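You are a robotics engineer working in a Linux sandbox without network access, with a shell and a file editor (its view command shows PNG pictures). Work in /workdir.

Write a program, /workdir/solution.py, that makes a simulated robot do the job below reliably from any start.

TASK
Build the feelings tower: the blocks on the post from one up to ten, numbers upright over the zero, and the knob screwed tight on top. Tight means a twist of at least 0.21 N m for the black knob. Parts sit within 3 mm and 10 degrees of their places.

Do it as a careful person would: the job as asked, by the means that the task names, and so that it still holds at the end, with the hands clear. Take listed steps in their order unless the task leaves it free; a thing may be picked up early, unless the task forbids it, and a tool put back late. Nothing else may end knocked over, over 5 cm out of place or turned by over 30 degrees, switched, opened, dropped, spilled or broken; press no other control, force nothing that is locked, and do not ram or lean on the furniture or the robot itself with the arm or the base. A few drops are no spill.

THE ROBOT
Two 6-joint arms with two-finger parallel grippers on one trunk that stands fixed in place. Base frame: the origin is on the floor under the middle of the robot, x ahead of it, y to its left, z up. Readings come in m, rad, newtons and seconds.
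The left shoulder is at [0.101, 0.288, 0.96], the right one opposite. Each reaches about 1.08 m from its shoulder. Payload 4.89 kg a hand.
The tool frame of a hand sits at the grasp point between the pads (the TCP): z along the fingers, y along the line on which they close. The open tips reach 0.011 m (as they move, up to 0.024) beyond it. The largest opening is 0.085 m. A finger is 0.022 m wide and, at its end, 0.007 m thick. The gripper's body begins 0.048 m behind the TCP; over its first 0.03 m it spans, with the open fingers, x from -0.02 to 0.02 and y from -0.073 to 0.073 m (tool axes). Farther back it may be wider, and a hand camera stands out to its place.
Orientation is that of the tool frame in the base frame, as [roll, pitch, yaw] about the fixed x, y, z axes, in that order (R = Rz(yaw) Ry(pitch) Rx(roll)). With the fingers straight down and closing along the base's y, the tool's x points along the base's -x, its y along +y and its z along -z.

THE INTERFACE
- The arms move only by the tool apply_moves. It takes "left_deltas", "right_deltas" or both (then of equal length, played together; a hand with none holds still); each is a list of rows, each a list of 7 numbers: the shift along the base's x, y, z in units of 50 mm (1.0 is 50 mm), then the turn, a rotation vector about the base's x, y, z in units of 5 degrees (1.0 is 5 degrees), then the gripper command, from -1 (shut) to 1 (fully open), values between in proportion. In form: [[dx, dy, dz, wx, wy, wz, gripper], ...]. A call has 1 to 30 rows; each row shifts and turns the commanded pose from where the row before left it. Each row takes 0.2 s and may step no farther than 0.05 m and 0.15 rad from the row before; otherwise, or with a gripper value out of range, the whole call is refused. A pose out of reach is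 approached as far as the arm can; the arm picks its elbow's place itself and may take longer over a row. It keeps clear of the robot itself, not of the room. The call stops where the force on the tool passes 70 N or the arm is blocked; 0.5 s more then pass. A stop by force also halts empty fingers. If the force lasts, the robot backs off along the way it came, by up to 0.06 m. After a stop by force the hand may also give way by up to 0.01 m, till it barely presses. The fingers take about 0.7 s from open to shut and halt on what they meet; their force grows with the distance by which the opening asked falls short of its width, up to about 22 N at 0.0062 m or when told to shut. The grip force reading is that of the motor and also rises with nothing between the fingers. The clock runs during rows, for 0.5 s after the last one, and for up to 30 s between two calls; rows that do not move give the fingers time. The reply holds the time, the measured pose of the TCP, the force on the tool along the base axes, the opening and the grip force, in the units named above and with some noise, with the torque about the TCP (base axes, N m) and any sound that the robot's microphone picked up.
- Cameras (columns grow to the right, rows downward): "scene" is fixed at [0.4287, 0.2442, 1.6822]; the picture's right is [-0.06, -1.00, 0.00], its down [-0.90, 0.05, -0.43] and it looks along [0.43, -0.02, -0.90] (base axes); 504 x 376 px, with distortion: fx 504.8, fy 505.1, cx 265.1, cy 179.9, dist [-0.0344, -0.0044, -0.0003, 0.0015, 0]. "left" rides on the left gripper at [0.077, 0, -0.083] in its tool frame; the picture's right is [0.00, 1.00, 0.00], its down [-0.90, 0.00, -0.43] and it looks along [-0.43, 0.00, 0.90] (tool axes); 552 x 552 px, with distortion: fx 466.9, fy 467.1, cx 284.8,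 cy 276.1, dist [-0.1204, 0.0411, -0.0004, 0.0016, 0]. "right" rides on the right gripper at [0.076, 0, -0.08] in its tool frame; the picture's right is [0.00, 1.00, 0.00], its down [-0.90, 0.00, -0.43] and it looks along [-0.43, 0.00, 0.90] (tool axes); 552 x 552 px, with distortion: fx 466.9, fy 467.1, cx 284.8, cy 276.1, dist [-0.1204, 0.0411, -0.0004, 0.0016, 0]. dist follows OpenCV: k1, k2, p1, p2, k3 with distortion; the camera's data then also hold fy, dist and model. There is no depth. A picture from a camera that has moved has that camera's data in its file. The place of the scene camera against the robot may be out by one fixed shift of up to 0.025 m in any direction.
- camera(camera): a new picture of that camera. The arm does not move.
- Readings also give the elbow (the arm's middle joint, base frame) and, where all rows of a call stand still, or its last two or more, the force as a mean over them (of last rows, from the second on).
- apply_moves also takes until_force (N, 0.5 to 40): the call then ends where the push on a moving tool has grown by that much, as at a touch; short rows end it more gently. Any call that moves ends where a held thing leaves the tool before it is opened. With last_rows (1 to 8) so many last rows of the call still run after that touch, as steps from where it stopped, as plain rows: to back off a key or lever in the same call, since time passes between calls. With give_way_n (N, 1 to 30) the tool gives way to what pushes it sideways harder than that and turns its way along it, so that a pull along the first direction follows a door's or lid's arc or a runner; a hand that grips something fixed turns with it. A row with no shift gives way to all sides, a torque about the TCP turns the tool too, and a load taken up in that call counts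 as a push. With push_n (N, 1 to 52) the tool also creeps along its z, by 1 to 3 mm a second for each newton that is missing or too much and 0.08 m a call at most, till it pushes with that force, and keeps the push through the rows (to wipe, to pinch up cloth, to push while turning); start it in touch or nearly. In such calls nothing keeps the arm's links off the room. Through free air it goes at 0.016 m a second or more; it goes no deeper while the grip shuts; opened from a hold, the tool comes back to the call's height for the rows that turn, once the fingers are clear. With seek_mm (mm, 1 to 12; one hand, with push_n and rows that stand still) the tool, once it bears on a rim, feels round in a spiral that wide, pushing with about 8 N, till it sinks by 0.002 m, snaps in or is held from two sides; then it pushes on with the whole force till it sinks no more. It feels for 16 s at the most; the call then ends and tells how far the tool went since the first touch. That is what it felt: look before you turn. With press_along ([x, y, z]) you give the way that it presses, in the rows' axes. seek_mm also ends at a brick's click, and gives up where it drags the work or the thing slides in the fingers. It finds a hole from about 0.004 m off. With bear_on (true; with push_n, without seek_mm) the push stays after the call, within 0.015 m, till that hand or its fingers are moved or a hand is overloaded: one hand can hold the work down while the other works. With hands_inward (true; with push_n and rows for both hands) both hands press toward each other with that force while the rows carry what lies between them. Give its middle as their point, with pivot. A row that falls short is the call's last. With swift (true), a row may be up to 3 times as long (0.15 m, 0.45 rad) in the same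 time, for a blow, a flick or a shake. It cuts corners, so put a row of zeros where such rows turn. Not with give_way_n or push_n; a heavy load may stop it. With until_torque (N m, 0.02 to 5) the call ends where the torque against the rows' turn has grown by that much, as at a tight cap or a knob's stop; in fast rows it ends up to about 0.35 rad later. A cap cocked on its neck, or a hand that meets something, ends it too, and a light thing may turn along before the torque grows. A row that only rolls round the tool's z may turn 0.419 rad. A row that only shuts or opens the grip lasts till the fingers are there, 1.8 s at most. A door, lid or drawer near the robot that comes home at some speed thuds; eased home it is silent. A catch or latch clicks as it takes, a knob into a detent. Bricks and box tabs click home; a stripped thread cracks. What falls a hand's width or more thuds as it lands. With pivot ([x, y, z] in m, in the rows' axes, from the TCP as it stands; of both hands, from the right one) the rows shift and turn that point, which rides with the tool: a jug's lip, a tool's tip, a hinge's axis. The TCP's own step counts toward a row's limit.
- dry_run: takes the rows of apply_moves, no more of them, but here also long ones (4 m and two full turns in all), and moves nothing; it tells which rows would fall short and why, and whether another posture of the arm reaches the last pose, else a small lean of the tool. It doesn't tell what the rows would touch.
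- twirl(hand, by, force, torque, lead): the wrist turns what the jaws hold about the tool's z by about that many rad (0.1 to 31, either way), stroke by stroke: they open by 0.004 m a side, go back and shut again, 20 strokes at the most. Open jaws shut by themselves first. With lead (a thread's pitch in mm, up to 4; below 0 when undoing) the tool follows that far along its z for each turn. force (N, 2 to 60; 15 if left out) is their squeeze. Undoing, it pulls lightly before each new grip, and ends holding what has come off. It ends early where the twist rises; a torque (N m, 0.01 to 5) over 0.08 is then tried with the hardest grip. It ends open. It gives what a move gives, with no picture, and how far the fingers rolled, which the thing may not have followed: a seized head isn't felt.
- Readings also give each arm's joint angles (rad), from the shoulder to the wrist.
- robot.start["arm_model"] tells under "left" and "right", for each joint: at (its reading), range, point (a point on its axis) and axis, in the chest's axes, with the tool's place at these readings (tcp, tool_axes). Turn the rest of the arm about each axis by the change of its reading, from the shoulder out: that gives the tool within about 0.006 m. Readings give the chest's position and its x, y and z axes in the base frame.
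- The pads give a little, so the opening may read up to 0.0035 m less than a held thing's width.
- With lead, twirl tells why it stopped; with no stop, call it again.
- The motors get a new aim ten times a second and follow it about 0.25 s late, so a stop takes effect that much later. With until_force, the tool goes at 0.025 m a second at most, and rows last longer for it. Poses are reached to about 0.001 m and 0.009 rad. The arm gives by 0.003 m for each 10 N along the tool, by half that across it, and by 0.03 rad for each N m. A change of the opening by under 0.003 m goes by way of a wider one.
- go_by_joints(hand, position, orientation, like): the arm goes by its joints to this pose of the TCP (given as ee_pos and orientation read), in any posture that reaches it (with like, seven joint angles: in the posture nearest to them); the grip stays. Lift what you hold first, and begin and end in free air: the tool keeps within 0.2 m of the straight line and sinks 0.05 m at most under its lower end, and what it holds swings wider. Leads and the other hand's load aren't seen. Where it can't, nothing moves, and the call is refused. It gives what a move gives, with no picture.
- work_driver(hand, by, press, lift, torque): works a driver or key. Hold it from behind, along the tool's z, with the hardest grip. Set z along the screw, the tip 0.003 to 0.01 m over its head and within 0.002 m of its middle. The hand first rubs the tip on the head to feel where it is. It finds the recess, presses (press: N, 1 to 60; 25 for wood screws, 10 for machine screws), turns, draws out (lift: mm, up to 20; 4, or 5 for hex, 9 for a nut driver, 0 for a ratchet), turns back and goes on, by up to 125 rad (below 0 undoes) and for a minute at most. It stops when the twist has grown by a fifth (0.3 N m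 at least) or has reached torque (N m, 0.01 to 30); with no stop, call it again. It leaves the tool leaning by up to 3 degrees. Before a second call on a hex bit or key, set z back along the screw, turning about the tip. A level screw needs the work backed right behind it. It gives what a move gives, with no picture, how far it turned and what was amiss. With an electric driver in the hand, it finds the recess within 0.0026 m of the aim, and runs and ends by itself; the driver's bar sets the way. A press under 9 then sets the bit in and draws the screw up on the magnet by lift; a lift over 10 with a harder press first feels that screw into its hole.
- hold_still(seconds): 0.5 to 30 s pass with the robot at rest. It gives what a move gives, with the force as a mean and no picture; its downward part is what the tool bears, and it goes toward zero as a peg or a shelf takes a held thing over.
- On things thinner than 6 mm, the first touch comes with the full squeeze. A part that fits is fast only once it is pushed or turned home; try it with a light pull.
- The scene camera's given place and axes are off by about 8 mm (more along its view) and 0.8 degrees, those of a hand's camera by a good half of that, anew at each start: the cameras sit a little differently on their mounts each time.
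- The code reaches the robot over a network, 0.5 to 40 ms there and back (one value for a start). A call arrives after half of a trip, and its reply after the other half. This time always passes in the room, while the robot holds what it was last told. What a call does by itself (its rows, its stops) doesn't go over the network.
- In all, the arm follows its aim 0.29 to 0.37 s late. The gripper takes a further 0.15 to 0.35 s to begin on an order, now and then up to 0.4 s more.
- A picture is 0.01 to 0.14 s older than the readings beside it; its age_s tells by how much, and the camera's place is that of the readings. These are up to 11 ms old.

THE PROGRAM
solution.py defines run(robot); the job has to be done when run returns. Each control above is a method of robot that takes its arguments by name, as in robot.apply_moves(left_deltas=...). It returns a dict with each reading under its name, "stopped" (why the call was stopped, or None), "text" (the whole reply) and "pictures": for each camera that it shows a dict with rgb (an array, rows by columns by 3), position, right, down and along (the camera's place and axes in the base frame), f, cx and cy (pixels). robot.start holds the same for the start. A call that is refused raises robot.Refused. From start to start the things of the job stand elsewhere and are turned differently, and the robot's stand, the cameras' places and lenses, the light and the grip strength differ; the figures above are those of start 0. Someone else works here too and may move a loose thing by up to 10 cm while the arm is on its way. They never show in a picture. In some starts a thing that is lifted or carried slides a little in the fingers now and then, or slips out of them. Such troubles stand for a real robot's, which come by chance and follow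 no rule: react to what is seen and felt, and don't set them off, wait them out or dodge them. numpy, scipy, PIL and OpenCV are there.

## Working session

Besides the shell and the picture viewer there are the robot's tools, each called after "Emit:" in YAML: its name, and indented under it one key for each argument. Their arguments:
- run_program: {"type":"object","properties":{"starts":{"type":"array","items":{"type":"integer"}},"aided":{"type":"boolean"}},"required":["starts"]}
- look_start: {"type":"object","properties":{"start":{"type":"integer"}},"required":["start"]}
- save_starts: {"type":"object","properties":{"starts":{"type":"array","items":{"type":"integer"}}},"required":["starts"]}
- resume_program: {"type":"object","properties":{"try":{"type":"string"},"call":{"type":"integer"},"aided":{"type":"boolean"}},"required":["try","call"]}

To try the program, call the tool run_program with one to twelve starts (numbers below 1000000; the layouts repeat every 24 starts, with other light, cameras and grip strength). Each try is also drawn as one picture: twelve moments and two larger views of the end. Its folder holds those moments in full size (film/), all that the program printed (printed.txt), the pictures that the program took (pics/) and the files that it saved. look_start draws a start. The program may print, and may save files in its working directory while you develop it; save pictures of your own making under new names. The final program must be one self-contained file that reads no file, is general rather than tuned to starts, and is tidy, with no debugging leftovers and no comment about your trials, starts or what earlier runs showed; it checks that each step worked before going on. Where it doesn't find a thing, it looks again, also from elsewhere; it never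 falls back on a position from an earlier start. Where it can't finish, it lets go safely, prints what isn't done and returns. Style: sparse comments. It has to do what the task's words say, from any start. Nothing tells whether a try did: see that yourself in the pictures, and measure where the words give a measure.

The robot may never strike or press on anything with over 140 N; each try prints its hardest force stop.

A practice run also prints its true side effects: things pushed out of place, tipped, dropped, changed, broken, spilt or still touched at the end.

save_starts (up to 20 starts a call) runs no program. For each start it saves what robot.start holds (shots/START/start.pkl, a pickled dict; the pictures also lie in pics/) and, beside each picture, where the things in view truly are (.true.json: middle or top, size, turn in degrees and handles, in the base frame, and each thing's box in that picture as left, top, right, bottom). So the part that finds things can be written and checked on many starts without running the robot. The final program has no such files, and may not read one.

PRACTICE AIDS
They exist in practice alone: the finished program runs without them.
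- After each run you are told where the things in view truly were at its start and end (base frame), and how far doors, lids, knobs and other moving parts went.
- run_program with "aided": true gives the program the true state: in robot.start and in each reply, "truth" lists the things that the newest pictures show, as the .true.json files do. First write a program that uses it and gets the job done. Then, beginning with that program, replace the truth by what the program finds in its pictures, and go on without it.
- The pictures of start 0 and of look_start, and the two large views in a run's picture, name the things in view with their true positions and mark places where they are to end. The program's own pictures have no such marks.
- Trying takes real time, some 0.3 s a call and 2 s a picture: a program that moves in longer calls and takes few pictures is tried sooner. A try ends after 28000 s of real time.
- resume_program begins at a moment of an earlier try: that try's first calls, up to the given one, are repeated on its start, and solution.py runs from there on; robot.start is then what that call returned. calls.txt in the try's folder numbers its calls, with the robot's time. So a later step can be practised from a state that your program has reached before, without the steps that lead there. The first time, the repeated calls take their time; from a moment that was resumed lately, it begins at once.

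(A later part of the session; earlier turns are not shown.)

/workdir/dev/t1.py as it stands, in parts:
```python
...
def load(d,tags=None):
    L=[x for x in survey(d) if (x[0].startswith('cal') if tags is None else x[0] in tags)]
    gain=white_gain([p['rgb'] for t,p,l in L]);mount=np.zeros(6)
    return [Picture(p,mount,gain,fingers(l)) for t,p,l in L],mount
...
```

```bash
cd /workdir; cat src/b_see.py
```

```text
# ---------------------------------------------------------------- seeing

class Picture:
    """A white-balanced picture; mount is the shared correction of its camera's place."""

    def __init__(self, data, mount, gain, blockers=()):
        self.raw = data["rgb"]
        self.gain = gain
        self.mount = mount
        self.blockers = list(blockers)
        self.given_eye = np.array(data["position"], float)
        self.given_axes = Rotation.from_matrix(
            np.array([data["right"], data["down"], data["along"]], float).T).as_matrix()
        self.focal = np.array([data["f"], data.get("fy", data["f"])])
        self.middle = np.array([data["cx"], data["cy"]])
        self.dist = np.array(data.get("dist", np.zeros(5)), float)
        self.rgb = (self.raw * gain).astype(np.float32)
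        self.maps = {}

    @property
    def eye(self):
        return self.given_eye + self.given_axes @ self.mount[:3]

    @property
    def axes(self):
        return self.given_axes @ turn(self.mount[3:])

    def project(self, points):
        local = (points - self.eye) @ self.axes
        depth = np.maximum(local[..., 2], 1e-4)
        x, y = local[..., 0] / depth, local[..., 1] / depth
        k1, k2, p1, p2, k3 = self.dist
        r = x * x + y * y
        bounded = np.minimum(r, 1.2)
        scale = 1 + bounded * (k1 + bounded * (k2 + bounded * k3))
        bent = np.stack([x * scale + 2 * p1 * x * y + p2 * (r + 2 * x * x),
                         y * scale + 2 * p2 * x * y + p1 * (r + 2 * y * y)], -1)
        return np.where(r[..., None] < 4, bent * self.focal + self.middle, -1e3)

    def shows(self, points, others=(), border=5):
        pixels = self.project(points)
        shown = ((pixels > border) & (pixels < np.array(self.raw.shape[1::-1]) - 1 - border)).all(-1)
        for box in [*self.blockers, *others]:
            shown[shown] = ~box.hides(self.eye, points[shown])
        return shown

    def sample(self, pixels):
        pixels = pixels.astype(np.float32)
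        return cv2.remap(self.rgb, pixels[..., 0], pixels[..., 1], cv2.INTER_LINEAR,
                         borderMode=cv2.BORDER_REPLICATE)

    def table_map(self, height):
        """The picture laid onto the level plane at that height, and where it is valid."""
        key = round(height, 4)
        if key not in self.maps:
            points = map_point(np.moveaxis(np.indices(MAP_SHAPE), 0, -1), height)
            valid = self.shows(points[::4, ::4].copy()).astype(np.uint8)
            valid = cv2.erode(valid, np.ones((2, 2), np.uint8)).repeat(4, 0).repeat(4, 1)
            self.maps[key] = self.sample(self.project(points)), valid > 0
        return self.maps[key]


MAP_ORIGIN, MAP_CELL, MAP_SHAPE = np.array([0.52, -0.26]), 0.0015, (440, 760)


def map_point(cells, height):
    flat = MAP_ORIGIN + np.asarray(cells) * MAP_CELL
    return np.concatenate([flat, np.full(flat.shape[:-1] + (1,), height)], -1)


def map_cell(points, eye, height):
    """Where points seen from eye fall on the map at that height."""
    reach = (height - eye[2]) / np.minimum(points[..., 2:] - eye[2], -1e-3)
    return (eye[:2] + (points[..., :2] - eye[:2]) * reach - MAP_ORIGIN) / MAP_CELL


def white_gain(images):
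    """Channel gains that make the table grey and of a set brightness."""
    pixels = np.concatenate([image[:image.shape[0] * 3 // 5:3, ::3].reshape(-1, 3) for image in images])
    logs = np.log(pixels[(pixels.min(1) > 25) & (pixels.max(1) < 240)].astype(float))
    cast = logs - logs.mean(1, keepdims=True)
    middle = np.median(cast, 0)
    for spread in (0.15, 0.08):
        near = np.abs(cast - middle).max(1) < spread
        middle = np.median(cast[near], 0)
    return 100 / np.exp(middle + np.median(logs[near].mean(1)))


def ramp(value, low, high):
    return np.clip((value - low) / (high - low), 0, 1)


def colour_of(name, rgb):
    """How well each pixel fits the colour of a block or of the stand's wood, from 0 to 1."""
    hsv = cv2.cvtColor(rgb.reshape(1, -1, 3), cv2.COLOR_RGB2HSV).reshape(rgb.shape)
    hue, saturation, value = np.moveaxis(hsv, -1, 0)
    if name == "stand":
        wanted, span = 31, 13
        strong = ramp(saturation, 0.14, 0.3) * (1 - ramp(saturation, 0.6, 0.72))
    else:
        wanted, span = BLOCK_HUES[name - 1], BLOCK_HUE_SPANS[name - 1]
        least = 0.53 if name in (6, 7) else 0.36 if name in (5, 8, 9) else 0.25
        strong = ramp(saturation, least - 0.07, least + 0.07)
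    off = np.abs((hue - wanted + 180) % 360 - 180)
    return strong * (1 - ramp(off, 0.8 * span, 1.3 * span)) * ramp(saturation * value, 3, 8)


def outline(part, picture, spacing):
    """Points on the part's silhouette (in its own axes) and the outward normals in the picture."""
    bevel = BEVELS.get(part.name, BEVELS["block"])
    core = part.shape * (1 - bevel / part.half)
    local = (part.to_base(core) - picture.eye) @ picture.axes
    if local[:, 2].min() < 0.02:
        return np.zeros((0, 3)), np.zeros((0, 2))
    flat = (local[:, :2] / local[:, 2:] * picture.focal).astype(np.float32)
    ring = cv2.convexHull(flat, returnPoints=False)[:, 0]
    eye = (picture.eye - part.centre) @ part.axes
    points, alongs = [np.zeros((0, 3))], [np.zeros((0, 3))]
    for a, b in zip(ring, np.roll(ring, -1)):
        edge, ray = core[b] - core[a], (core[a] + core[b]) / 2 - eye
        out = np.cross(edge, ray)
        out /= np.linalg.norm(out)
        cut = 0.0
        if part.name != "knob":
            # A face that shows only as a sliver blurs into the edge behind it.
            facing = (np.abs(edge) < 1e-9) & (eye * np.sign(core[a]) > part.half - bevel)
            shown = np.abs(2 * part.half * out)[(np.abs(edge) < 1e-9) & ~facing].sum()
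            if shown * picture.focal[0] / np.linalg.norm(ray) < 4.5:
                continue
            cut = (0.005 if part.name == "stand" else 0.0015) / np.linalg.norm(edge)
        count = int(np.clip(np.linalg.norm(flat[b] - flat[a]) * (1 - 2 * cut) / spacing + 0.7, 0, 40))
        shares = cut + (1 - 2 * cut) * (np.arange(count) + 0.5) / max(count, 1)
        points.append(core[a] + shares[:, None] * edge + bevel * out)
        alongs.append(np.tile(edge * 0.01, (count, 1)))
    points, along = np.concatenate(points), np.concatenate(alongs)
    along = picture.project(part.to_base(points + along)) - picture.project(part.to_base(points))
    along /= np.linalg.norm(along, axis=1, keepdims=True) + 1e-12
    return points, along[:, ::-1] * [1, -1]


class Sighting:
    """The edges of a part that a picture shows within reach pixels of where they are expected."""

    def __init__(self, part, picture, reach, others=()):
        self.picture = picture
        points, normals = outline(part, picture, 3.0)
        shown = picture.shows(part.to_base(points), [box for box in others if box is not part])
        self.in_view = shown.mean() if len(points) >= 12 else 0.0
        self.expected = int(shown.sum())
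        self.points, self.normals = points[shown], normals[shown]
        self.pixels = picture.project(part.to_base(self.points))
        self.contrast = np.zeros(0)
        if self.expected:
            self._measure(part, reach)

    def _measure(self, part, reach):
        steps = np.arange(-reach - 4, reach + 4.1, 0.5)
        line = self.pixels[:, None] + steps[:, None] * self.normals[:, None]
        side = self.normals[:, None, ::-1] * [1, -1]
        rgb = sum(self.picture.sample(line + k * side) for k in (-1, 0, 1)) / 3
        knob = part.name == "knob"
        signal = -np.log(rgb.mean(-1) + 4) if knob else colour_of(part.name, rgb)
        drop = ndimage.correlate1d(signal, np.r_[np.ones(5), 0, -np.ones(5)] / 5, axis=1)[:, 8:-8]
        liked = np.minimum(drop, 0.9) + 0.05 * drop - 0.15 * np.abs(steps[8:-8]) / reach
        best = liked.argmax(1)
        rows = np.arange(len(best))
        contrast = drop[rows, best]
        window = rgb[rows[:, None], best[:, None] + np.arange(2, 15)]
        if not knob:
            window = window - 0.7 * window.mean(-1, keepdims=True)
        inner, outer = window[:, :3].mean(1, keepdims=True), window[:, -3:].mean(1, keepdims=True)
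        share = ((window - outer) * (inner - outer)).sum(-1) / (((inner - outer) ** 2).sum(-1) + 1e-6)
        shift = 0.5 * (share[:, 2:-2].sum(1) - 4.5)
        good = (contrast > (0.12 if knob else 0.4)) & (np.abs(shift) < 2)
        self.pixels = (self.pixels + (steps[8 + best] + shift)[:, None] * self.normals)[good]
        self.points, self.normals, self.contrast = self.points[good], self.normals[good], contrast[good]

    def misses(self, part):
        return ((self.picture.project(part.to_base(self.points)) - self.pixels) * self.normals).sum(1)

    def tolerance(self, part):
        return 1.0 + 0.0004 * self.picture.focal[0] / np.linalg.norm(part.centre - self.picture.eye)

    def hits(self, part):
        return int((np.abs(self.misses(part)) < self.tolerance(part)).sum())

    def equations(self, part, softness):
        """Weighted misses and their slopes for a shift and turn of the part and of the camera."""
        picture, points = self.picture, part.to_base(self.points)
        here = picture.project(points)
        slope = np.stack([((picture.project(points + 1e-5 * axis) - here) * self.normals).sum(1) / 1e-5
                          for axis in np.eye(3)], 1)
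        misses = ((here - self.pixels) * self.normals).sum(1)
        weight = (1 + (misses / softness) ** 2) ** -0.5 * min(1.0, (40 / max(len(points), 1)) ** 0.5)
        own = np.hstack([slope, np.cross(points - part.centre, slope)])
        camera = -np.hstack([slope @ picture.axes, np.cross(points - picture.eye, slope) @ picture.axes])
        return weight * misses, weight[:, None] * own, weight[:, None] * camera


ON_TABLE = np.eye(6)[:, [0, 1, 5]]
FREE = np.eye(6)


def nudge(part, step):
    part.centre = part.centre + step[:3]
    part.axes = turn(step[3:]) @ part.axes


def fit(part, pictures, freedom=ON_TABLE, reaches=(8, 4, 2), others=()):
    """Moves the part onto its edges; gives the share of the expected edge points that fit."""
    damping = freedom.T @ np.diag([1e4] * 3 + [20.0] * 3) @ freedom
    for reach in reaches:
        sightings = [Sighting(part, picture, reach, others) for picture in pictures]
        sightings = [s for s in sightings if s.in_view > 0.2]
        if sum(len(s.points) for s in sightings) < 10:
            return 0.0, sightings
        for softness in (reach / 2, reach / 4, 0.6):
            misses, slopes, _ = map(np.concatenate, zip(*[s.equations(part, softness) for s in sightings]))
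            slopes = slopes @ freedom
            nudge(part, freedom @ np.linalg.solve(slopes.T @ slopes + damping, -slopes.T @ misses))
    return sum(s.hits(part) for s in sightings) / sum(s.expected for s in sightings), sightings


def calibrate(mount, table, tracks):
    """Adjusts a camera's mount, the table's height and the parts to all (part, sightings)."""
    size = 7 + 3 * len(tracks)
    prior = np.array([1e4] * 3 + [2e3] * 3 + [1e3] + [1e2, 1e2, 1.0] * len(tracks))
    for softness in (8, 4, 2, 1, 0.6, 0.6):
        normal, pull = np.diag(prior), np.zeros(size)
        pull[:6] = -prior[:6] * mount
        for i, (part, sightings) in enumerate(tracks):
            index = np.r_[:7, 7 + 3 * i:10 + 3 * i]
            for sighting in sightings:
                misses, own, camera = sighting.equations(part, softness)
                slopes = np.hstack([camera, own[:, [2, 0, 1, 5]]])
                normal[np.ix_(index, index)] += slopes.T @ slopes
                pull[index] -= slopes.T @ misses
        step = np.linalg.solve(normal, pull)
        mount += step[:6]
        table += step[6]
        for i, (part, _) in enumerate(tracks):
            nudge(part, ON_TABLE @ step[7 + 3 * i:10 + 3 * i] + step[6] * FREE[2])
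    return table


def likeness(name, picture, height):
    """A map of how much each cell looks like the part."""
    rgb, valid = picture.table_map(height)
    if name != "knob":
        return colour_of(name, rgb) * valid
    grey = cv2.GaussianBlur(np.log(rgb.max(-1) + 4), (0, 0), 1)
    around = cv2.morphologyEx(grey, cv2.MORPH_CLOSE, cv2.getStructuringElement(cv2.MORPH_ELLIPSE, (33, 33)))
    return ramp(around - grey, 0.15, 0.5) * valid


def guesses(name, picture, table, any_side=False):
    """Poses on the table at which the part's silhouette covers a patch of its colour."""
    model = Part(name)
    height = table + model.rise()
    like, valid = likeness(name, picture, height), picture.table_map(height)[1]
    cell = 3 if name == "stand" else 1
    votes = ((2 * like - 0.8) * valid).astype(np.float32)[::cell, ::cell]
    across = 2 * model.half[1] / MAP_CELL / cell
    pad = int(4 * np.linalg.norm(model.half) / MAP_CELL / cell)
    padded = np.pad(votes, pad)
    density = cv2.blur(like.astype(np.float32)[::cell, ::cell], (int(across), int(across)))
    found = []
    for _ in range(6 if name == "knob" else 3):
        peak = np.array(np.unravel_index(density.argmax(), density.shape))
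        if density.max() < 0.3:
            break
        cv2.circle(density, peak[::-1].tolist(), int(1.3 * across), 0, -1)
        patch = padded[peak[0]:peak[0] + 2 * pad, peak[1]:peak[1] + 2 * pad]
        for side in model.resting_axes()[:3 if any_side else 1]:
            best = None
            for yaw in np.arange(0, 180, 180 if name == "knob" and side[2, 2] > 0.9 else 7.5) * DEG:
                part = model.at(map_point(peak * cell, 0), yawed(yaw) @ side)
                part.centre[2] = table + part.rise()
                ring = map_cell(part.to_base(part.shape), picture.eye, height) / cell
                low = np.floor(ring.min(0))
                stamp = np.zeros(np.minimum(np.ceil(ring.max(0) - low) + 1, 2 * pad).astype(int), np.float32)
                cv2.fillConvexPoly(stamp, cv2.convexHull(((ring - low)[:, ::-1] * 16).astype(np.int32)), 1, shift=4)
                cover = cv2.matchTemplate(patch, stamp, cv2.TM_CCORR)
                if best is None or cover.max() > best[0]:
                    place = np.array(np.unravel_index(cover.argmax(), cover.shape)) + peak - pad
                    part.centre[:2] += (place - low) * cell * MAP_CELL
                    best = cover.max(), cover.max() / stamp.sum(), part
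            if best[1] > 0.3:
                found.append(best[2])
    return found


def ink(part, picture, middle, along, across, others=()):
    """Amount of print on a patch of a face (own axes; along x across points out), None if unseen."""
    normal = part.axes @ np.cross(along, across)
    view = picture.eye - part.to_base(middle)
    facing = normal @ view / np.linalg.norm(normal) / np.linalg.norm(view)
    detail = facing * picture.focal[0] / np.linalg.norm(view) * 0.001
    u, v = (np.linspace(-1, 1, int(2 * np.linalg.norm(axis) / 0.0005) + 1) for axis in (along, across))
    points = part.to_base(middle + u[:, None, None] * along + v[None, :, None] * across)
    others = [box for box in others if box is not part]
    if detail < 0.55 or picture.shows(points[::3, ::3].copy(), others).mean() < 0.85:
        return None
    grey = np.log(picture.sample(picture.project(points)).mean(-1) + 4)
    kernel = np.ones((9, 9), np.uint8)
    dark = part.name in (4, 5, 6, 7, "stand")
    strokes = cv2.morphologyEx(grey, cv2.MORPH_BLACKHAT if dark else cv2.MORPH_TOPHAT, kernel)
    return float(np.sort(strokes.ravel())[-strokes.size // 4:].mean()), detail


def prints_of(part):
    """The patches that carry print: (middle, along, across) in the part's own axes."""
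    (x, y, z), (ex, ey, ez) = part.half, np.eye(3)
    if part.name == "stand":
        return [(np.array([0, -0.035, z]), 0.045 * ex, 0.006 * ey)]
    return [(np.array([x - 0.0068, 0.0085 - y, z]), 0.005 * ex, 0.0065 * ey),
            (np.array([0, -y, 0]), 0.006 * ex, 0.007 * ez)]


def read_print(part, pictures, others=()):
    """Turns the part, among the poses that look alike, so that its print is where it is seen.

    Gives the lead of the best pose over the next one."""
    flips = [np.eye(3), np.diag([-1.0, -1, 1])]
    if part.is_block:
        flips += [flip @ np.diag([1.0, -1, -1]) for flip in flips]
    if part.name == 1 and abs(part.axes[2, 2]) > 0.9:
        flips += [flip @ yawed(np.pi / 2) for flip in flips]
    scores = []
    for flip in flips:
        trial, score = part.at(part.centre, part.axes @ flip), 0.0
        for patch in prints_of(part):
            seen = [ink(trial, picture, *patch, [b for b in others if b is not part]) for picture in pictures]
            seen = np.array([s for s in seen if s])
            if len(seen):
                score += np.average(np.clip(seen[:, 0] / 0.16 - 1, -1, 1), weights=seen[:, 1] ** 2)
        scores.append(score)
    order = np.argsort(-np.array(scores), kind="stable")
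    part.axes = part.axes @ flips[order[0]]
    return scores[order[0]] - scores[order[1]]


def log_slopes(picture, height, axis, gap):
    """Step of each colour's logarithm across gap cells of a map, zero where it is not valid."""
    rgb, valid = picture.table_map(height)
    logs = cv2.GaussianBlur(np.log(rgb + 4), (0, 0), 0.7)
    valid = cv2.erode(valid.astype(np.uint8), np.ones((2 * gap + 3,) * 2, np.uint8))
    return (np.roll(logs, -gap, axis) - np.roll(logs, gap, axis)) * valid[..., None]


def find_wall(pictures, table):
    """The y of the table's left edge, where the wall stands."""
    score = np.zeros(MAP_SHAPE[1])
    rows = slice(*((np.array([0.62, 1.0]) - MAP_ORIGIN[0]) / MAP_CELL).astype(int))
    for picture in pictures:
        slopes = log_slopes(picture, table, 1, 1)[rows]
        sharp = slopes - (np.roll(slopes, 3, 1) + np.roll(slopes, -3, 1)) / 2
        tint = sharp[..., 1] - sharp[..., ::2].mean(-1)
        for signal, cap in ((sharp.mean(-1), 0.06), (tint, 0.02)):
            pieces = np.clip(signal, -cap, cap)[:240].reshape(6, 40, -1).mean(1) / cap
            score += np.abs(pieces).mean(0) ** 2
    ys = MAP_ORIGIN[1] + np.arange(MAP_SHAPE[1]) * MAP_CELL
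    score[ys < 0.5] = 0
    return ys[score.argmax()], score.max() / score[np.abs(ys - ys[score.argmax()]) > 0.01].max()


def find_speaker(pictures, table):
    """The tall white box beside the work, by the four edges of its top."""
    half = int(round(SPEAKER_SIZE[0] / 2 / MAP_CELL))
    edges = np.zeros((4,) + MAP_SHAPE)
    for picture in pictures:
        for axis in (0, 1):
            step = np.clip(log_slopes(picture, table + SPEAKER_SIZE[2], axis, 2).mean(-1), -0.3, 0.3)
            step = ndimage.uniform_filter1d(step, 2 * half - 6, axis=1 - axis)
            edges[2 * axis] += np.roll(step, half, axis)
            edges[2 * axis + 1] -= np.roll(step, -half, axis)
    score = edges.mean(0) + edges.min(0)
    cell = np.unravel_index(score.argmax(), MAP_SHAPE)
    return Box(map_point(cell, table + SPEAKER_SIZE[2] / 2), np.eye(3), SPEAKER_SIZE), score.max()


def find_sheet(pictures, table):
    """The instruction sheet that leans behind the work, by its bright lower edge."""
    step = sum(np.clip(log_slopes(picture, table, 0, 3).mean(-1), -0.1, 0.25) for picture in pictures)
    rows, columns = np.indices(MAP_SHAPE).astype(np.float32)
    length, best = int(0.42 / MAP_CELL), (-np.inf,)
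    for slant in np.arange(-0.3, 0.3, 0.01):
        sheared = cv2.remap(step, columns, rows + np.float32(slant) * (columns - MAP_SHAPE[1] / 2), cv2.INTER_LINEAR)
        score = ndimage.uniform_filter1d(sheared, length, axis=1, mode="constant")
        score[:int((0.92 - MAP_ORIGIN[0]) / MAP_CELL)] = 0
        best = max(best, (score.max(), slant, *np.unravel_index(score.argmax(), MAP_SHAPE)))
    score, slant, row, column = best
    foot = map_point([row + slant * (column - MAP_SHAPE[1] / 2), column], table)
    axes = yawed(-np.arctan(slant)) @ turn([0, 20 * DEG, 0])
    return Box(foot + axes @ [0.098, 0, 0.14], axes, (0.2, 0.46, 0.34)), score
```

```bash
cd /workdir; cat dev/base.py dev/e2.py dev/e3.py dev/lib.py dev/t1.py dev/tr.py dev/viz.py dev/lg.py
```

```text
import numpy as np, pickle, time
from scipy.spatial.transform import Rotation as Rot
def rz(a): return Rot.from_rotvec([0,0,a]).as_matrix()
def tool(az,tilt):
    return rz(np.radians(az))@Rot.from_rotvec([0,-np.radians(tilt),0]).as_matrix()@np.diag([-1.,1,-1])
def tip(w): return -0.0325+np.sqrt(0.0572**2-(w/2-0.0049)**2)
class B:
    def __init__(s,robot):
        s.r=robot; s.last=dict(robot.start); s.g={'left':1.,'right':1.}; s.log=[]
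        s.cmd={h:s.pose(h) for h in s.g}
    def up(s,o):
        s.last.update(o); return o
    def pose(s,h):
        return np.array(s.last[h+'_ee_pos']),Rot.from_euler('xyz',s.last[h+'_orientation']).as_matrix()
    def move(s,h,p,R=None,g=None,step=0.03,rest=0,**kw):
        p0,R0=s.cmd[h]
        if R is None:R=R0
        if g is not None:s.g[h]=g
        p=np.array(p,float)
        d=p-p0; w=Rot.from_matrix(R@R0.T).as_rotvec()
        n=int(max(1,np.ceil(np.linalg.norm(d)/step),np.ceil(np.linalg.norm(w)/0.12)))
        rows=[list(d/n/0.05)+list(w/n/np.radians(5))+[s.g[h]]]*n+[[0]*6+[s.g[h]]]*rest
        s.cmd[h]=(p,R)
        for i in range(0,len(rows),30):
            o=s.up(s.r.apply_moves(**{h+'_deltas':rows[i:i+30]},**kw))
            if o['stopped']: print('stopped',o['stopped']);s.cmd[h]=s.pose(h);break
        p1,R1=s.pose(h)
        print(h,'move',np.round(p,4),'err',np.round((p1-p)*1e3,1),'deg',np.round(np.degrees(Rot.from_matrix(R1@R.T).as_rotvec()),2),'F',o[h+'_force'],'w',o[h+'_grip_width'],'t',o['time_s'],s.extra(o))
        return o
    def extra(s,o):
        return {k:v for k,v in o.items() if not k.startswith(('left_','right_','chest','left joints','right joints')) and k not in('text','time_s','stopped','truth','pictures')}
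    def grip(s,h,g):
        s.g[h]=g
        o=s.up(s.r.apply_moves(**{h+'_deltas':[[0]*6+[g]]}))
        print('grip',g,o[h+'_grip_width'],o[h+'_grasp_force'],o[h+'_force'],o['time_s'],s.extra(o))
        return o
    def pic(s,c,tag=''):
        o=s.up(s.r.camera(camera=c)); s.log.append((tag,c,o,dict(s.last,pictures=None))); return o
    def save(s,n='log.pkl'):
        pickle.dump(s.log,open(n,'wb'))
def G(w): return w/0.0425-1
def run(robot):
    b=B(robot); h='left'
    st=np.array([0.808,0.182]); sy=-97
    for k,(p,az,t) in enumerate([([0.72,0.38,1.05],0,0),([0.74,0.1,1.05],20,0),([0.78,0.05,1.05],-70,10),([0.72,0.15,1.05],-10,25),([0.78,0.36,1.05],70,20)]):
        b.move(h,p,tool(az,t),rest=2); b.pic(h,f'cal{k}')
    def put(c,yaw,daz,w,level,tag):
        th=38; az=yaw+daz
        f=np.array([np.cos(np.radians(az)),np.sin(np.radians(az)),0])
        dz=tip(w)*np.cos(np.radians(th))+0.011*np.sin(np.radians(th))+0.002
        R=tool(az,th); p=np.array([c[0],c[1],0.73+dz])-0.011*f
        b.move(h,[p[0]-0.03*f[0],p[1]-0.03*f[1],1.02],R,g=G(w+0.018))
        b.move(h,p-0.07*f+[0,0,0.12],R,rest=2); b.pic(h,tag+'pre')
        b.move(h,p+[0,0,0.03],R,rest=2); b.pic(h,tag+'near')
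        b.move(h,p,R,until_force=6)
        b.grip(h,-1); b.pic(h,tag+'grasped')
        b.move(h,p+[0,0,0.05],R,rest=2); b.pic(h,tag+'lifted')
        b.move(h,[p[0],p[1],0.96+dz],R)
        az=sy+daz;f=np.array([np.cos(np.radians(az)),np.sin(np.radians(az)),0]);R=tool(az,th)
        q=np.array([st[0],st[1],0.956+dz])-0.011*f
        b.move(h,q-0.09*f,R,rest=2); b.pic(h,tag+'back')
        b.move(h,q,R,rest=3); b.pic(h,tag+'hover')
        b.move(h,q-[0,0,0.04],R,until_force=4,step=0.004); b.pic(h,tag+'on')
        b.move(h,[q[0],q[1],0.745+0.018*level+dz],R,until_force=4,step=0.02)
        o=robot.hold_still(seconds=0.5);print(o['left_mean force'],o['left_ee_pos'],'bottom',o['left_ee_pos'][2]-dz)
        b.pic(h,tag+'down'); b.pic('scene',tag+'down')
        b.grip(h,G(w+0.016))
        p,_=b.cmd[h]
        b.move(h,p-0.08*R[:,2],R); b.pic(h,tag+'left')
        b.move(h,[*(p-0.08*R[:,2])[:2],1.02],R)
    put([0.706,0.332],-66,90,0.052,0,'five')
    put([0.649,0.096],-75,90,0.049,1,'four')
    put([0.685,0.229],22,0,0.038,2,'seven')
    # knob
    kn=np.array([0.918,0.11]); R=tool(-10,0); dz=tip(0.03)+0.003
    b.move(h,[0.87,0.1,1.02],tool(-10,10),g=G(0.05))
    b.move(h,[0.91,0.1,0.84],R,rest=2); b.pic(h,'knobpre')
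    b.move(h,[*kn,0.79],R,rest=2); b.pic(h,'knobnear')
    b.move(h,[*kn,0.73+dz],R,until_force=6)
    b.grip(h,-1); b.pic(h,'knobgrasp')
    b.move(h,[*kn,0.82],R); b.pic(h,'knoblift')
    b.move(h,[0.87,0.1,0.88],R)
    b.move(h,[0.87,0.1,0.96+dz],R)
    b.move(h,[*st,0.955+dz],R,rest=3); b.pic(h,'knobhover')
    b.move('right',[0.66,0.03,0.97],tool(45,62),rest=2); b.pic('right','knobhover')
    b.move(h,[*st,0.935+dz],R,until_force=3,step=0.002); b.pic('right','knobtouch')
    print('knob bottom',b.pose(h)[0][2]-dz)
    for i in range(3):
        o=b.up(robot.twirl(hand=h,by=14,force=15,torque=0.3,lead=1.25)); print(o['text'])
        b.pic('right','tw');b.pic(h,'tw')
    b.cmd[h]=b.pose(h); b.g[h]=G(0.05)
    b.move(h,b.cmd[h][0]+[0,0,0.08]); b.pic(h,'end'); b.pic('right','end')
    b.save()
def run(robot):
    import io,contextlib
    with contextlib.redirect_stdout(io.StringIO()):
        b=B(robot); h='left'
        b.move('right',[0.48,-0.33,1.1],tool(0,0),step=0.045)
        b.pic('scene','scene')
        for k,(p,az,t) in enumerate([([0.70,0.35,1.08],0,0),([0.80,0.34,1.03],90,0),([0.80,0.05,1.03],90,0),([0.70,0.10,1.08],0,0),([0.68,0.2,1.0],0,25),([0.80,0.34,1.03],-90,-10)]):
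            o=b.move(h,p,tool(az,t),rest=2,step=0.045); b.pic(h,f'cal{k}')
        b.save()
    print(b.extra(o))
import glob
exec(''.join(open(f).read() for f in sorted(glob.glob('/workdir/src/[a-d]_*.py'))))
import sys;sys.path.insert(0,'dev')
from lib import *; from tr import *; import time
def tip(w): return -0.0325+np.sqrt(0.0572**2-(w/2-0.0049)**2)
def fingers(l):
    p=np.array(l['left_ee_pos']);R=Rotation.from_euler('xyz',l['left_orientation']).as_matrix();w=l['left_grip_width']
    return [Box(p+R@[0,s*(w/2+.012),tip(w)-.045],R,(.036,.034,.1)) for s in(-1,1)]
def load(d,tags=None):
    L=[x for x in survey(d) if (x[0].startswith('cal') if tags is None else x[0] in tags)]
    gain=white_gain([p['rgb'] for t,p,l in L]);mount=np.zeros(6)
    return [Picture(p,mount,gain,fingers(l)) for t,p,l in L],mount
def solve(pics,mount,verbose=False):
    table=0.73;tracks=[]
    for n in list(range(1,11))+['stand']:
        c=[]
        for p in pics:
            for g in guesses(n,p,table):
                q,s=fit(g,[p])
                if q>0.6 and s[0].in_view>.6: c.append((q,g,s[0]))
        if not c: print('  none',n);continue
        grp=max(([b for b in c if np.linalg.norm(a[1].centre-b[1].centre)<.025] for a in c),key=lambda g:sum(x[0]**3 for x in g))
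        best=max(grp,key=lambda x:x[0])[1]; ss=[]
        for q,g,s in grp:
            t=best.at(g.centre);q,s=fit(t,[s.picture])
            if q>.6: ss+=s
        if verbose: print(n,[round(x[0],2) for x in grp],'others',[(round(x[0],2),x[1].centre.round(2)[:2].tolist()) for x in c if not any(x is y for y in grp)])
        tracks.append((best,ss))
    table=calibrate(mount,table,tracks)
    parts=[t[0] for t in tracks]
    for r in (3,2):
        tracks=[(p,[s for s in (Sighting(p,pic,r,parts) for pic in pics) if s.in_view>.3 and s.hits(p)>.5*s.expected]) for p in parts]
        table=calibrate(mount,table,tracks)
    return table,tracks
if __name__=='__main__':
  for d in sorted(glob.glob('runs/006_*'))[:int(sys.argv[1])]:
    s=int(d.split('start')[1]);T=truth(s);t0=time.time()
    pics,mount=load(d);table,tracks=solve(pics,mount,len(sys.argv)>2)
    parts=[t[0] for t in tracks]
    lead=[read_print(p,pics,parts) for p in parts]
    e=np.array([[*(p.centre[:2]-T[p.name]['centre'][:2])*1e3,wrap(p.yaw-T[p.name]['yaw']*DEG)/DEG] for p in parts])
    m=np.concatenate([x.misses(p) for p,ss in tracks for x in ss])
    print(s,'t%.1f'%(time.time()-t0),'mount',(mount*1e3).round(1),'tab %.1f'%(table*1e3),'mean',e.mean(0).round(2),'max',np.abs(e).max(0).round(1),'miss %.2f %.2f'%(np.median(m),np.median(abs(m))*1.48),'lead %.2f'%min(lead),[p.name for p in parts if p.axes[2,2]<0])
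import json,pickle,glob,numpy as np
W='one two three four five six seven eight nine ten'.split()
def truth(s):
    T={}
    for c in ['scene','left','right']:
        for t in json.load(open(f'/workdir/shots/{s%24}/pics/000_{c}.true.json'))['things']: T[t['name']]=t
    D={i+1:T[f'number {w} block'] for i,w in enumerate(W)}; D['knob']=T['black knob']; D['stand']=T['tower stand']
    return D
def survey(d):
    return [(t,o['pictures'][c],l) for t,c,o,l in pickle.load(open(d+'/log.pkl','rb'))]
from lib import *
def crop(part,pic,z=None,reach=3,others=(),size=360,gamma=.7):
    px=pic.project(part.to_base(part.shape));c=(px.min(0)+px.max(0))/2;z=size/((px.max(0)-px.min(0)).max()+24)
    M=np.array([[z,0,size/2-z*c[0]],[0,z,size/2-z*c[1]]])
    im=cv2.warpAffine(pic.raw[...,::-1].copy(),M,(size,size),flags=cv2.INTER_CUBIC);im=(255*(im/255.)**gamma).astype(np.uint8)
    pts,_=outline(part,pic,1.0);s=Sighting(part,pic,reach,others)
    for p in pic.project(part.to_base(pts))@M[:,:2].T+M[:,2]: cv2.circle(im,tuple(np.round(p).astype(int).tolist()),0,(255,255,255),-1)
    for p in s.pixels@M[:,:2].T+M[:,2]: cv2.circle(im,tuple(np.round(p).astype(int).tolist()),1,(255,0,255),-1)
    return im
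def sheet(ims,cols,f='v/a.png'):
    ims=list(ims)
    while len(ims)%cols: ims.append(np.zeros_like(ims[0]))
    cv2.imwrite(f,np.vstack([np.hstack(ims[i:i+cols]) for i in range(0,len(ims),cols)]))
import pickle,sys,cv2,numpy as np
L=pickle.load(open(sys.argv[1],'rb')); want=sys.argv[4:]
ims=[]
for w in want:
    w,_,k=w.partition('#')
    m=[(t,c,o) for t,c,o,l in L if t+'/'+c==w or t==w][int(k or 0)]
    im=m[2]['pictures'][m[1]]['rgb'][...,::-1].copy()
    im=cv2.copyMakeBorder(im,0,552-im.shape[0],0,552-im.shape[1],cv2.BORDER_CONSTANT)
    cv2.putText(im,w,(5,20),0,0.7,(0,255,255),2);ims.append(im)
c=int(sys.argv[2]);sc=float(sys.argv[3])
while len(ims)%c: ims.append(np.zeros_like(ims[0]))
cv2.imwrite('v/a.png',cv2.resize(np.vstack([np.hstack(ims[i:i+c]) for i in range(0,len(ims),c)]),None,fx=sc,fy=sc,interpolation=cv2.INTER_AREA))
```

View /workdir/start0/pics/000_scene.png

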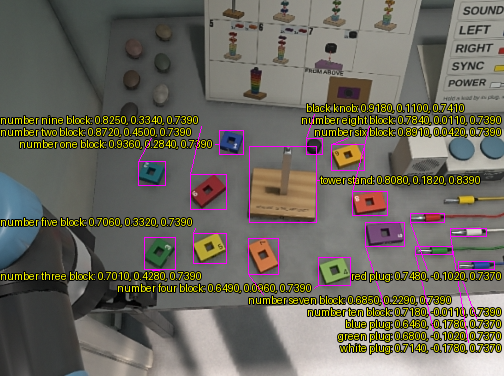

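```bash
cd /workdir; cat dev/t6.py; python -c "
import pickle,pprint
s=pickle.load(open('shots/0/start.pkl','rb'))
pprint.pprint(s['arm_model'],width=200,compact=True)
print([k for k in s])
"; cat runs/005_start0/printed.txt | cut -c1-230 | tail -60
```

```text
import sys;sys.path.insert(0,'dev')
from t1 import *; from viz import *
import pickle
C=pickle.load(open('dev/cal.pkl','rb'));ims=[]
OFF={1:.05,2:0,4:.05,10:0,11:.05,12:0,15:.05,16:.15,18:.05,19:.05,21:.05,23:.15}
for s,(m,table,pl) in C.items():
    pics,mount=load(f'runs/006_start{s}');mount[:]=m;parts=[Part(n).at(c,a) for n,c,a in pl];T=truth(s)
    t0=time.time();w,ws=find_wall(pics,table);sp,ss=find_speaker(pics,table);sh,hs=find_sheet(pics,table);t1=time.time()
    foot=sh.to_base(np.array([-.098,0,-.14]))
    c=[]
    for p in pics:
        for g in guesses('knob',p,table):
            if any(np.linalg.norm(g.centre-x[1].centre)<.008 for x in c): continue
            q,sg=fit(g,pics,others=parts+[sp],reaches=(5,3,2))
            if q>.3: c.append((q,g,len(sg),np.mean(np.concatenate([x.contrast for x in sg]))))
    c.sort(key=lambda x:-x[0])
    print(s,'wall %.3f %.1f'%(w-OFF[s],ws),'spk',(sp.centre-[0,OFF[s],0]).round(3)[:2],'%.2f'%ss,'sheet',foot.round(3)[:2],'%.0f %.2f'%(sh.yaw/DEG,hs),'t%.1f %.1f'%(t1-t0,time.time()-t1),
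      [(round(q,2),n,round(float(k),2),((g.centre-T['knob']['centre'])*1e3).round(1)[:2].tolist()) for q,g,n,k in c[:3]])
{'left': {'at': [-0.30177, -0.07592, 0.0, 1.76767, 1.69192, 1.5708, -0.30212],
          'axis': [[0.0, 0.0, -1.0], [-0.2971, 0.9548, 0.0], [0.0, 0.0, 0.0], [-0.2971, 0.9548, 0.0], [0.2971, -0.9548, 0.0], [0.9548, 0.2971, 0.0001], [-0.0001, 0.0, 1.0]],
          'point': [[0.06, 0.42, 0.0], [0.101, 0.2882, 0.0], [0.101, 0.2882, 0.0], [0.0313, 0.4037, 0.4238], [0.4029, 0.5194, 0.3764], [0.4406, 0.3981, 0.3764], [0.5361, 0.4278, 0.2765]],
          'range': [[-2.96706, 2.96706], [-1.65806, 1.95477], [0.0, 0.0], [0.03491, 2.86234], [-1.15192, 4.76475], [-2.96706, 2.96706], [-3.05433, 3.05433]],
          'slides': [False, False, False, False, False, False, False],
          'tcp': [0.5361, 0.4278, 0.1344],
          'tool_axes': [[-1.0, 0.0004, -0.0001], [0.0004, 1.0, 0.0], [0.0001, 0.0, -1.0]]},
 'right': {'at': [0.32882, 0.17418, 0.0, 1.52385, 1.69908, 1.56992, 0.32969],
           'axis': [[0.0, 0.0, 1.0], [-0.323, 0.9464, 0.0], [0.0, 0.0, 0.0], [-0.323, 0.9464, 0.0], [0.323, -0.9464, 0.0], [-0.9464, -0.323, -0.0012], [0.0008, 0.0013, -1.0]],
           'point': [[0.06, -0.42, 0.0], [0.0154, -0.2894, 0.0], [0.0154, -0.2894, 0.0], [0.1274, -0.3896, 0.4186], [0.4954, -0.264, 0.3689], [0.4544, -0.1438, 0.3689], [0.5491, -0.1114, 0.269]],
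           'range': [[-2.96706, 2.96706], [-1.65806, 1.95477], [0.0, 0.0], [0.03491, 2.86234], [-1.15192, 4.76475], [-2.96706, 2.96706], [-3.05433, 3.05433]],
           'slides': [False, False, False, False, False, False, False],
           'tcp': [0.5493, -0.1112, 0.127],
           'tool_axes': [[-1.0, 0.0008, -0.0008], [0.0008, 1.0, 0.0013], [0.0008, 0.0013, -1.0]]}}
['stopped', 'text', 'time_s', 'left_ee_pos', 'left_orientation', 'left_force', 'left_moment', 'left_grip_width', 'left_grasp_force', 'left_joint angles', 'left_elbow', 'right_ee_pos', 'right_orientation', 'right_force', 'right_moment', 'right_grip_width', 'right_grasp_force', 'right_joint angles', 'right_elbow', 'chest position', 'chest axes', 'pictures', 'arm_model']
right_moment: [-0.03, -0.02, 0.02]
right_grip_width: 0.0851
right_grasp_force: 0.1
right_joint angles: [0.339, 0.597, 0.0, 1.906, 3.54, 1.183, -0.225]
right_elbow: [0.2834, -0.3345, 1.3136]
chest position: [0.0002, 0.0001, 0.96]
chest axes: [[1.0, 0.0, 0.0], [0.0, 1.0, 0.0], [0.0, 0.0, 1.0]]
stops so far: 1
fingers rolled: 13.998
strokes: 6
time_s: 254.0
left_ee_pos: [0.8126, 0.184, 0.97]
left_orientation: [3.119, 0.007, -3.042]
left_force: [-0.3, -0.1, 0.8]
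left_mean force: [0.02, -0.06, 0.24]
left_moment: [-0.03, -0.01, 0.0]
left_grip_width: 0.044
left_grasp_force: 0.1
left_joint angles: [0.14, 0.752, 0.0, 0.97, 1.723, 1.593, 0.239]
left_elbow: [0.3457, 0.3744, 1.2703]
right_ee_pos: [0.6606, 0.0308, 0.9693]
right_orientation: [-3.131, 1.08, -2.347]
right_force: [-0.9, -0.4, 0.1]
right_mean force: [-0.19, -0.05, -0.09]
right_moment: [0.02, 0.0, -0.04]
right_grip_width: 0.0851
right_grasp_force: 0.0
right_joint angles: [0.339, 0.597, 0.0, 1.906, 3.54, 1.183, -0.225]
right_elbow: [0.2834, -0.3345, 1.3136]
chest position: [0.0002, 0.0001, 0.96]
chest axes: [[1.0, 0.0, 0.0], [0.0, 1.0, 0.0], [0.0, 0.0, 1.0]]
stops so far: 1
fingers rolled: 13.998
strokes: 6
time_s: 328.8
left_ee_pos: [0.8135, 0.1836, 0.9693]
left_orientation: [3.114, 0.003, -2.805]
left_force: [-0.8, -0.4, -0.1]
left_mean force: [-0.13, 0.01, -0.14]
left_moment: [0.0, 0.03, -0.02]
left_grip_width: 0.044
left_grasp_force: 0.0
left_joint angles: [0.141, 0.761, 0.0, 0.949, 1.702, 1.597, 0.478]
left_elbow: [0.3475, 0.3709, 1.2676]
right_ee_pos: [0.6606, 0.0308, 0.9693]
right_orientation: [-3.131, 1.08, -2.347]
right_force: [0.5, -0.3, 0.0]
right_mean force: [-0.09, -0.04, -0.19]
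right_moment: [0.01, 0.0, -0.02]
right_grip_width: 0.0851
right_grasp_force: 0.1
right_joint angles: [0.339, 0.597, 0.0, 1.906, 3.54, 1.183, -0.225]
right_elbow: [0.2834, -0.3345, 1.3136]
chest position: [0.0002, 0.0001, 0.96]
chest axes: [[1.0, 0.0, 0.0], [0.0, 1.0, 0.0], [0.0, 0.0, 1.0]]
stops so far: 1
fingers rolled: 12.322
strokes: 9
stopped: the twist at the wrist rose to the torque asked for
left move [0.8135 0.1836 1.0493] err [-0.2  0.2  0.8] deg [-0.03 -0.25 -0.12] F [-0.7, 0.3, -0.4] w 0.05 t 330.1 {'stops so far': 1}
```

```bash
cd /workdir; cat runs/005_start0/printed.txt | cut -c1-200 | grep -v '^right_\|^left_\|^chest' | head -75; tail -25 runs/005_start0/calls.txt | cut -c1-200; cat shots/0/pics/000_scene.true.json | python -m json.tool | head -70
```

```text
left move [0.72 0.38 1.05] err [-1.  -0.5  0.4] deg [-0.02 -0.    0.02] F [0.6, 0.4, -0.1] w 0.0853 t 2.5 {}
left move [0.74 0.1  1.05] err [-1.5 -0.4  0.3] deg [ 0.09 -0.15 -0.03] F [0.0, 0.1, 0.3] w 0.0853 t 5.6 {}
left move [0.78 0.05 1.05] err [ 0.3 -0.1 -0.3] deg [-0.07 -0.05  0.01] F [-0.6, 0.0, 0.1] w 0.0853 t 9.5 {}
left move [0.72 0.15 1.05] err [-0.2 -1.2 -0.3] deg [ 0.15 -0.24  0.08] F [-0.6, 0.5, -0.5] w 0.0853 t 12.4 {}
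left move [0.78 0.36 1.05] err [ 0.1  0.5 -0.7] deg [ 0.13 -0.14 -0.21] F [0.5, -0.6, 0.0] w 0.0853 t 15.9 {}
left move [0.6685 0.3153 1.02  ] err [ 0.2 -0.4  0.5] deg [ 0.11 -0.19 -0.05] F [-0.2, -0.7, 0.6] w 0.0704 t 18.1 {}
left move [0.632  0.2991 0.8751] err [-0.9  0.4  2.4] deg [ 0.06 -0.09 -0.  ] F [0.2, 0.6, 0.3] w 0.0704 t 20.4 {}
left move [0.696  0.3275 0.7851] err [-0.2 -0.5 -1.4] deg [ 0.06 -0.09 -0.  ] F [-0.2, 0.4, 0.3] w 0.0704 t 22.3 {}
left move [0.696  0.3275 0.7551] err [ 0.6  0.2 -1.4] deg [ 0.06 -0.09 -0.  ] F [-0.3, -0.7, -0.3] w 0.0704 t 24.2 {}
grip -1 0.0522 21.5 [0.7, -0.1, 0.6] 26.0 {}
left move [0.696  0.3275 0.8051] err [-0.5  0.2 -0.8] deg [0.02 0.02 0.  ] F [-0.1, 0.0, -0.2] w 0.0522 t 27.5 {}
left move [0.696  0.3275 0.9851] err [-0.5  0.1 -0.6] deg [0.02 0.02 0.  ] F [0.0, -0.6, -1.1] w 0.0522 t 29.4 {}
left move [0.7078 0.1943 0.9811] err [-0.1 -0.  -1.8] deg [-0.22 -0.08  0.16] F [0.6, 0.0, -0.3] w 0.0522 t 31.5 {}
left move [0.7971 0.1833 0.9811] err [-0.1 -1.1 -1.6] deg [-0.22 -0.08  0.16] F [0.1, -0.2, -0.3] w 0.0522 t 33.4 {}
left move [0.7971 0.1833 0.9411] err [ 0.4 -0.2  0.3] deg [-0.13 -0.09  0.23] F [0.9, -0.6, 0.7] w 0.0522 t 36.2 {}
stopped stopped in row 9 (left hand): the force on the tool changed by as much as was asked; the commanded pose now lies on the row's line, as far along as the tool got
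left move [0.7971 0.1833 0.7701] err [ 0.6 -0.1 14.8] deg [-0.12 -0.38  0.15] F [0.6, 0.4, 0.4] w 0.0522 t 43.6 {'stopped in row 9 (left hand)': "the force on the tool changed by as much as was asked;
[0.04, 0.21, 0.08] [0.7977, 0.1832, 0.7849] bottom 0.7598426457818759
grip 0.6000000000000001 0.0681 0.1 [0.3, -0.2, 0.7] 45.9 {}
left move [0.7488 0.1892 0.8479] err [-0.4 -0.5 -0.1] deg [-0.21  0.33 -0.39] F [-0.2, 0.3, 0.4] w 0.0681 t 47.1 {}
left move [0.7488 0.1892 1.02  ] err [-0.4 -0.6 -2.3] deg [-0.11  0.43 -0.32] F [0.2, -0.9, 0.3] w 0.0681 t 49.0 {}
left move [0.6094 0.0854 1.02  ] err [ 0.9  1.4 -0.3] deg [-0.15  0.27 -0.24] F [0.1, 0.3, -0.2] w 0.0681 t 51.1 {}
left move [0.5708 0.075  0.8755] err [0.5 1.8 0.2] deg [-0.18  0.38 -0.24] F [-0.5, 0.6, 0.2] w 0.0681 t 53.1 {}
left move [0.6384 0.0932 0.7855] err [-0.1  0.2 -0.3] deg [-0.18  0.38 -0.24] F [0.3, -0.2, 0.5] w 0.0681 t 55.0 {}
left move [0.6384 0.0932 0.7555] err [-0.3  0.1 -0.3] deg [-0.18  0.38 -0.24] F [0.4, 0.0, 0.6] w 0.0681 t 56.9 {}
grip -1 0.0488 21.9 [-0.6, 0.4, -0.5] 59.0 {}
left move [0.6384 0.0932 0.8055] err [-1.4  0.3 -0.4] deg [-0.26  0.36 -0.31] F [0.1, 0.6, -0.5] w 0.0488 t 60.5 {}
left move [0.6384 0.0932 0.9855] err [-1.1 -1.3 -0.2] deg [-0.18  0.38 -0.24] F [0.7, -0.8, -0.4] w 0.0488 t 62.4 {}
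left move [0.7078 0.1943 0.9815] err [-0.9 -0.6  0.9] deg [-0.3  -0.01 -0.26] F [-0.3, 0.2, -0.6] w 0.0488 t 64.4 {}
left move [0.7971 0.1833 0.9815] err [ 0.3 -1.3  1.3] deg [ 0.22  0.45 -0.3 ] F [0.2, 0.2, -0.1] w 0.0488 t 66.3 {}
left move [0.7971 0.1833 0.9415] err [ 0.3 -0.4  0.3] deg [ 0.31  0.44 -0.23] F [-0.2, 2.2, 1.1] w 0.0488 t 69.2 {}
stopped stopped in row 7 (left hand): the force on the tool changed by as much as was asked; the commanded pose now lies on the row's line, as far along as the tool got
left move [0.7971 0.1833 0.7885] err [-0.1 -0.3 45.6] deg [ 0.24  0.56 -0.3 ] F [-0.4, 0.4, -0.2] w 0.0488 t 74.5 {'stopped in row 7 (left hand)': "the force on the tool changed by as much as was aske
[2.02, 1.62, -1.23] [0.7968, 0.1829, 0.8345] bottom 0.8089926306547482
grip 0.5294117647058822 0.0648 0.1 [0.0, 0.6, 0.1] 77.0 {}
left move [0.7481 0.189  0.8971] err [-0.6 -1.8 -0.4] deg [-0.1  -0.21 -0.02] F [-0.1, -0.3, -0.3] w 0.0648 t 78.3 {}
left move [0.7481 0.189  1.02  ] err [ 0.4  0.1 -0.2] deg [-0.08 -0.09 -0.08] F [-0.4, 0.4, 0.2] w 0.0648 t 80.0 {}
left move [0.647  0.2136 1.02  ] err [-0.8 -1.2  0.8] deg [-0.29 -0.66 -0.15] F [-0.2, -0.2, 0.2] w 0.0561 t 81.6 {}
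left move [0.6099 0.1987 0.8768] err [-0.6  1.8  1.7] deg [-0.21 -0.51 -0.1 ] F [0.3, -0.4, -0.9] w 0.0561 t 83.7 {}
left move [0.6748 0.2249 0.7868] err [ 1.4  1.8 -0.3] deg [-0.17 -0.37 -0.03] F [-0.5, -0.2, -0.5] w 0.0561 t 85.6 {}
left move [0.6748 0.2249 0.7568] err [1.7 0.8 1.2] deg [-0.17 -0.37 -0.03] F [0.0, 0.0, 0.3] w 0.0561 t 87.5 {}
grip -1 0.0378 21.6 [-0.4, -0.5, 0.2] 89.5 {}
left move [0.6748 0.2249 0.8068] err [0.7 0.6 1.5] deg [-0.17 -0.37 -0.03] F [0.5, -0.6, 0.3] w 0.0378 t 91.0 {}
left move [0.6748 0.2249 0.9868] err [ 0.2 -2.5 -1.5] deg [-0.19 -0.31 -0.03] F [0.9, 0.3, 0.0] w 0.0378 t 92.9 {}
stopped stopped in row 17 (left hand): the arm was blocked; the commanded pose is now the measured one
left move [0.8203 0.2822 0.9828] err [-28.9 -13.8   0.3] deg [-0.42  0.31 22.73] F [-0.3, -0.1, -0.1] w 0.0378 t 96.7 {'the left forearm leant on something, up to 47 N': '', 'stops so far': 1, 'stoppe
left move [0.8093 0.1929 0.9828] err [ 0.1 -0.2  0.5] deg [0.14 0.06 0.37] F [1.0, 0.2, 0.0] w 0.0378 t 98.9 {'the left forearm leant on something, up to 4 N': '', 'stops so far': 1}
stopped stopped in row 8 (left hand): the force on the tool changed by as much as was asked; the commanded pose now lies on the row's line, as far along as the tool got
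left move [0.8093 0.1929 0.9428] err [ 0.4 -0.9 19. ] deg [-0.22  0.01  0.32] F [0.2, -1.7, -0.8] w 0.0378 t 101.2 {'stops so far': 1, 'stopped in row 8 (left hand)': "the force on the tool changed by
stopped stopped in row 8 (left hand): the force on the tool changed by as much as was asked; the commanded pose now lies on the row's line, as far along as the tool got
left move [0.8093 0.1929 0.8078] err [-0.1 -0.7 27.3] deg [ 0.42  0.02 -0.26] F [-0.7, -2.8, -1.1] w 0.0378 t 107.2 {'stops so far': 1, 'stopped in row 8 (left hand)': "the force on the tool changed b
[-0.84, -3.48, -0.51] [0.8092, 0.1927, 0.8354] bottom 0.8085547627043698
grip 0.2705882352941176 0.0542 0.1 [0.5, -0.5, 0.6] 109.6 {'stops so far': 1}
left move [0.8152 0.2411 0.8981] err [1.  2.2 2.2] deg [-0.15 -0.37  0.21] F [-0.4, -0.7, 0.1] w 0.0542 t 110.8 {'stops so far': 1}
left move [0.8152 0.2411 1.02  ] err [0.6 1.1 1.3] deg [-0.14 -0.33  0.18] F [0.7, 0.3, -0.3] w 0.0542 t 112.5 {'stops so far': 1}
left move [0.87 0.1  1.02] err [1.4 1.9 2.4] deg [ 0.05 -0.21  0.13] F [0.0, -0.7, 0.4] w 0.0504 t 116.8 {'stops so far': 1}
left move [0.91 0.1  0.84] err [0.4 1.9 1.7] deg [-0.07 -0.28  0.17] F [-0.5, -0.8, -0.3] w 0.0504 t 120.2 {'stops so far': 1}
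left move [0.918 0.11  0.79 ] err [0.7 1.6 1.6] deg [-0.07 -0.28  0.17] F [-0.1, -0.6, -0.2] w 0.0504 t 121.7 {'stops so far': 1}
left move [0.918  0.11   0.7568] err [0.5 1.4 1.1] deg [-0.07 -0.28  0.17] F [0.6, 0.0, -0.3] w 0.0504 t 123.7 {'stops so far': 1}
grip -1 0.0295 22.0 [-1.2, 0.2, -0.3] 125.7 {'stops so far': 1}
left move [0.918 0.11  0.82 ] err [0.6 0.4 1.1] deg [-0.07 -0.28  0.17] F [1.4, 0.2, -0.2] w 0.0295 t 127.0 {'stops so far': 1}
left move [0.87 0.1  0.88] err [0.2 1.3 1.2] deg [-0.07 -0.28  0.17] F [0.0, 0.5, -0.5] w 0.0295 t 128.3 {'stops so far': 1}
left move [0.87   0.1    0.9868] err [-0.9  1.   1.8] deg [-0.06 -0.22  0.17] F [-0.6, -1.2, -0.5] w 0.0295 t 129.9 {'stops so far': 1}
left move [0.808  0.182  0.9818] err [-0.2  1.5  1.6] deg [-0.07 -0.28  0.11] F [-0.1, -0.6, -0.2] w 0.0295 t 131.9 {'stops so far': 1}
right move [0.66 0.03 0.97] err [ 0.8  1.  -0.8] deg [-0.28 -0.2  -0.05] F [0.2, -0.7, 0.0] w 0.0851 t 135.2 {'stops so far': 1}
stopped stopped in row 7 (left hand): the force on the tool changed by as much as was asked; the commanded pose now lies on the row's line, as far along as the tool got
left move [0.808  0.182  0.9618] err [ 0.4  1.  11.1] deg [ 0.05 -0.24  0.11] F [1.0, -0.9, 0.2] w 0.0295 t 137.1 {'stops so far': 1, 'stopped in row 7 (left hand)': "the force on the tool changed by 
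knob bottom 0.9460987566744747
time_s: 190.8
stops so far: 1
fingers rolled: 13.998
strokes: 6
time_s: 254.0
stops so far: 1
fingers rolled: 13.998
91 123.7 s apply_moves
92 125.7 s apply_moves
93 125.7 s camera
94 127.0 s apply_moves
95 127.0 s camera
96 128.3 s apply_moves
97 129.9 s apply_moves
98 131.9 s apply_moves
99 131.9 s camera
100 135.2 s apply_moves
101 135.2 s camera
102 137.1 s apply_moves
103 137.1 s camera
104 190.8 s twirl
105 190.8 s camera
106 190.8 s camera
107 254.0 s twirl
108 254.1 s camera
109 254.1 s camera
110 328.8 s twirl
111 328.8 s camera
112 328.8 s camera
113 330.1 s apply_moves
114 330.1 s camera
115 330.1 s camera
{
    "time_s": 0.0,
    "things": [
        {
            "name": "tower stand",
            "centre": [
                0.808,
                0.182,
                0.839
            ],
            "size": [
                0.13,
                0.1,
                0.218
            ],
            "yaw": -97.0,
            "tilt": 0,
            "foot_top_z": [
                0.73,
                0.948
            ],
            "box": [
                249,
                146,
                316,
                222
            ]
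        },
        {
            "name": "number one block",
            "centre": [
                0.936,
                0.284,
                0.739
            ],
            "size": [
                0.04,
                0.038,
                0.018
            ],
            "yaw": -110.0,
            "tilt": 0,
            "foot_top_z": [
                0.73,
                0.748
            ],
            "box": [
                219,
                130,
                243,
                154
            ]
        },
        {
            "name": "number two block",
            "centre": [
                0.872,
                0.45,
                0.739
            ],
            "size": [
                0.043,
                0.038,
                0.018
            ],
            "yaw": 70.0,
            "tilt": 0,
            "foot_top_z": [
                0.73,
                0.748
```

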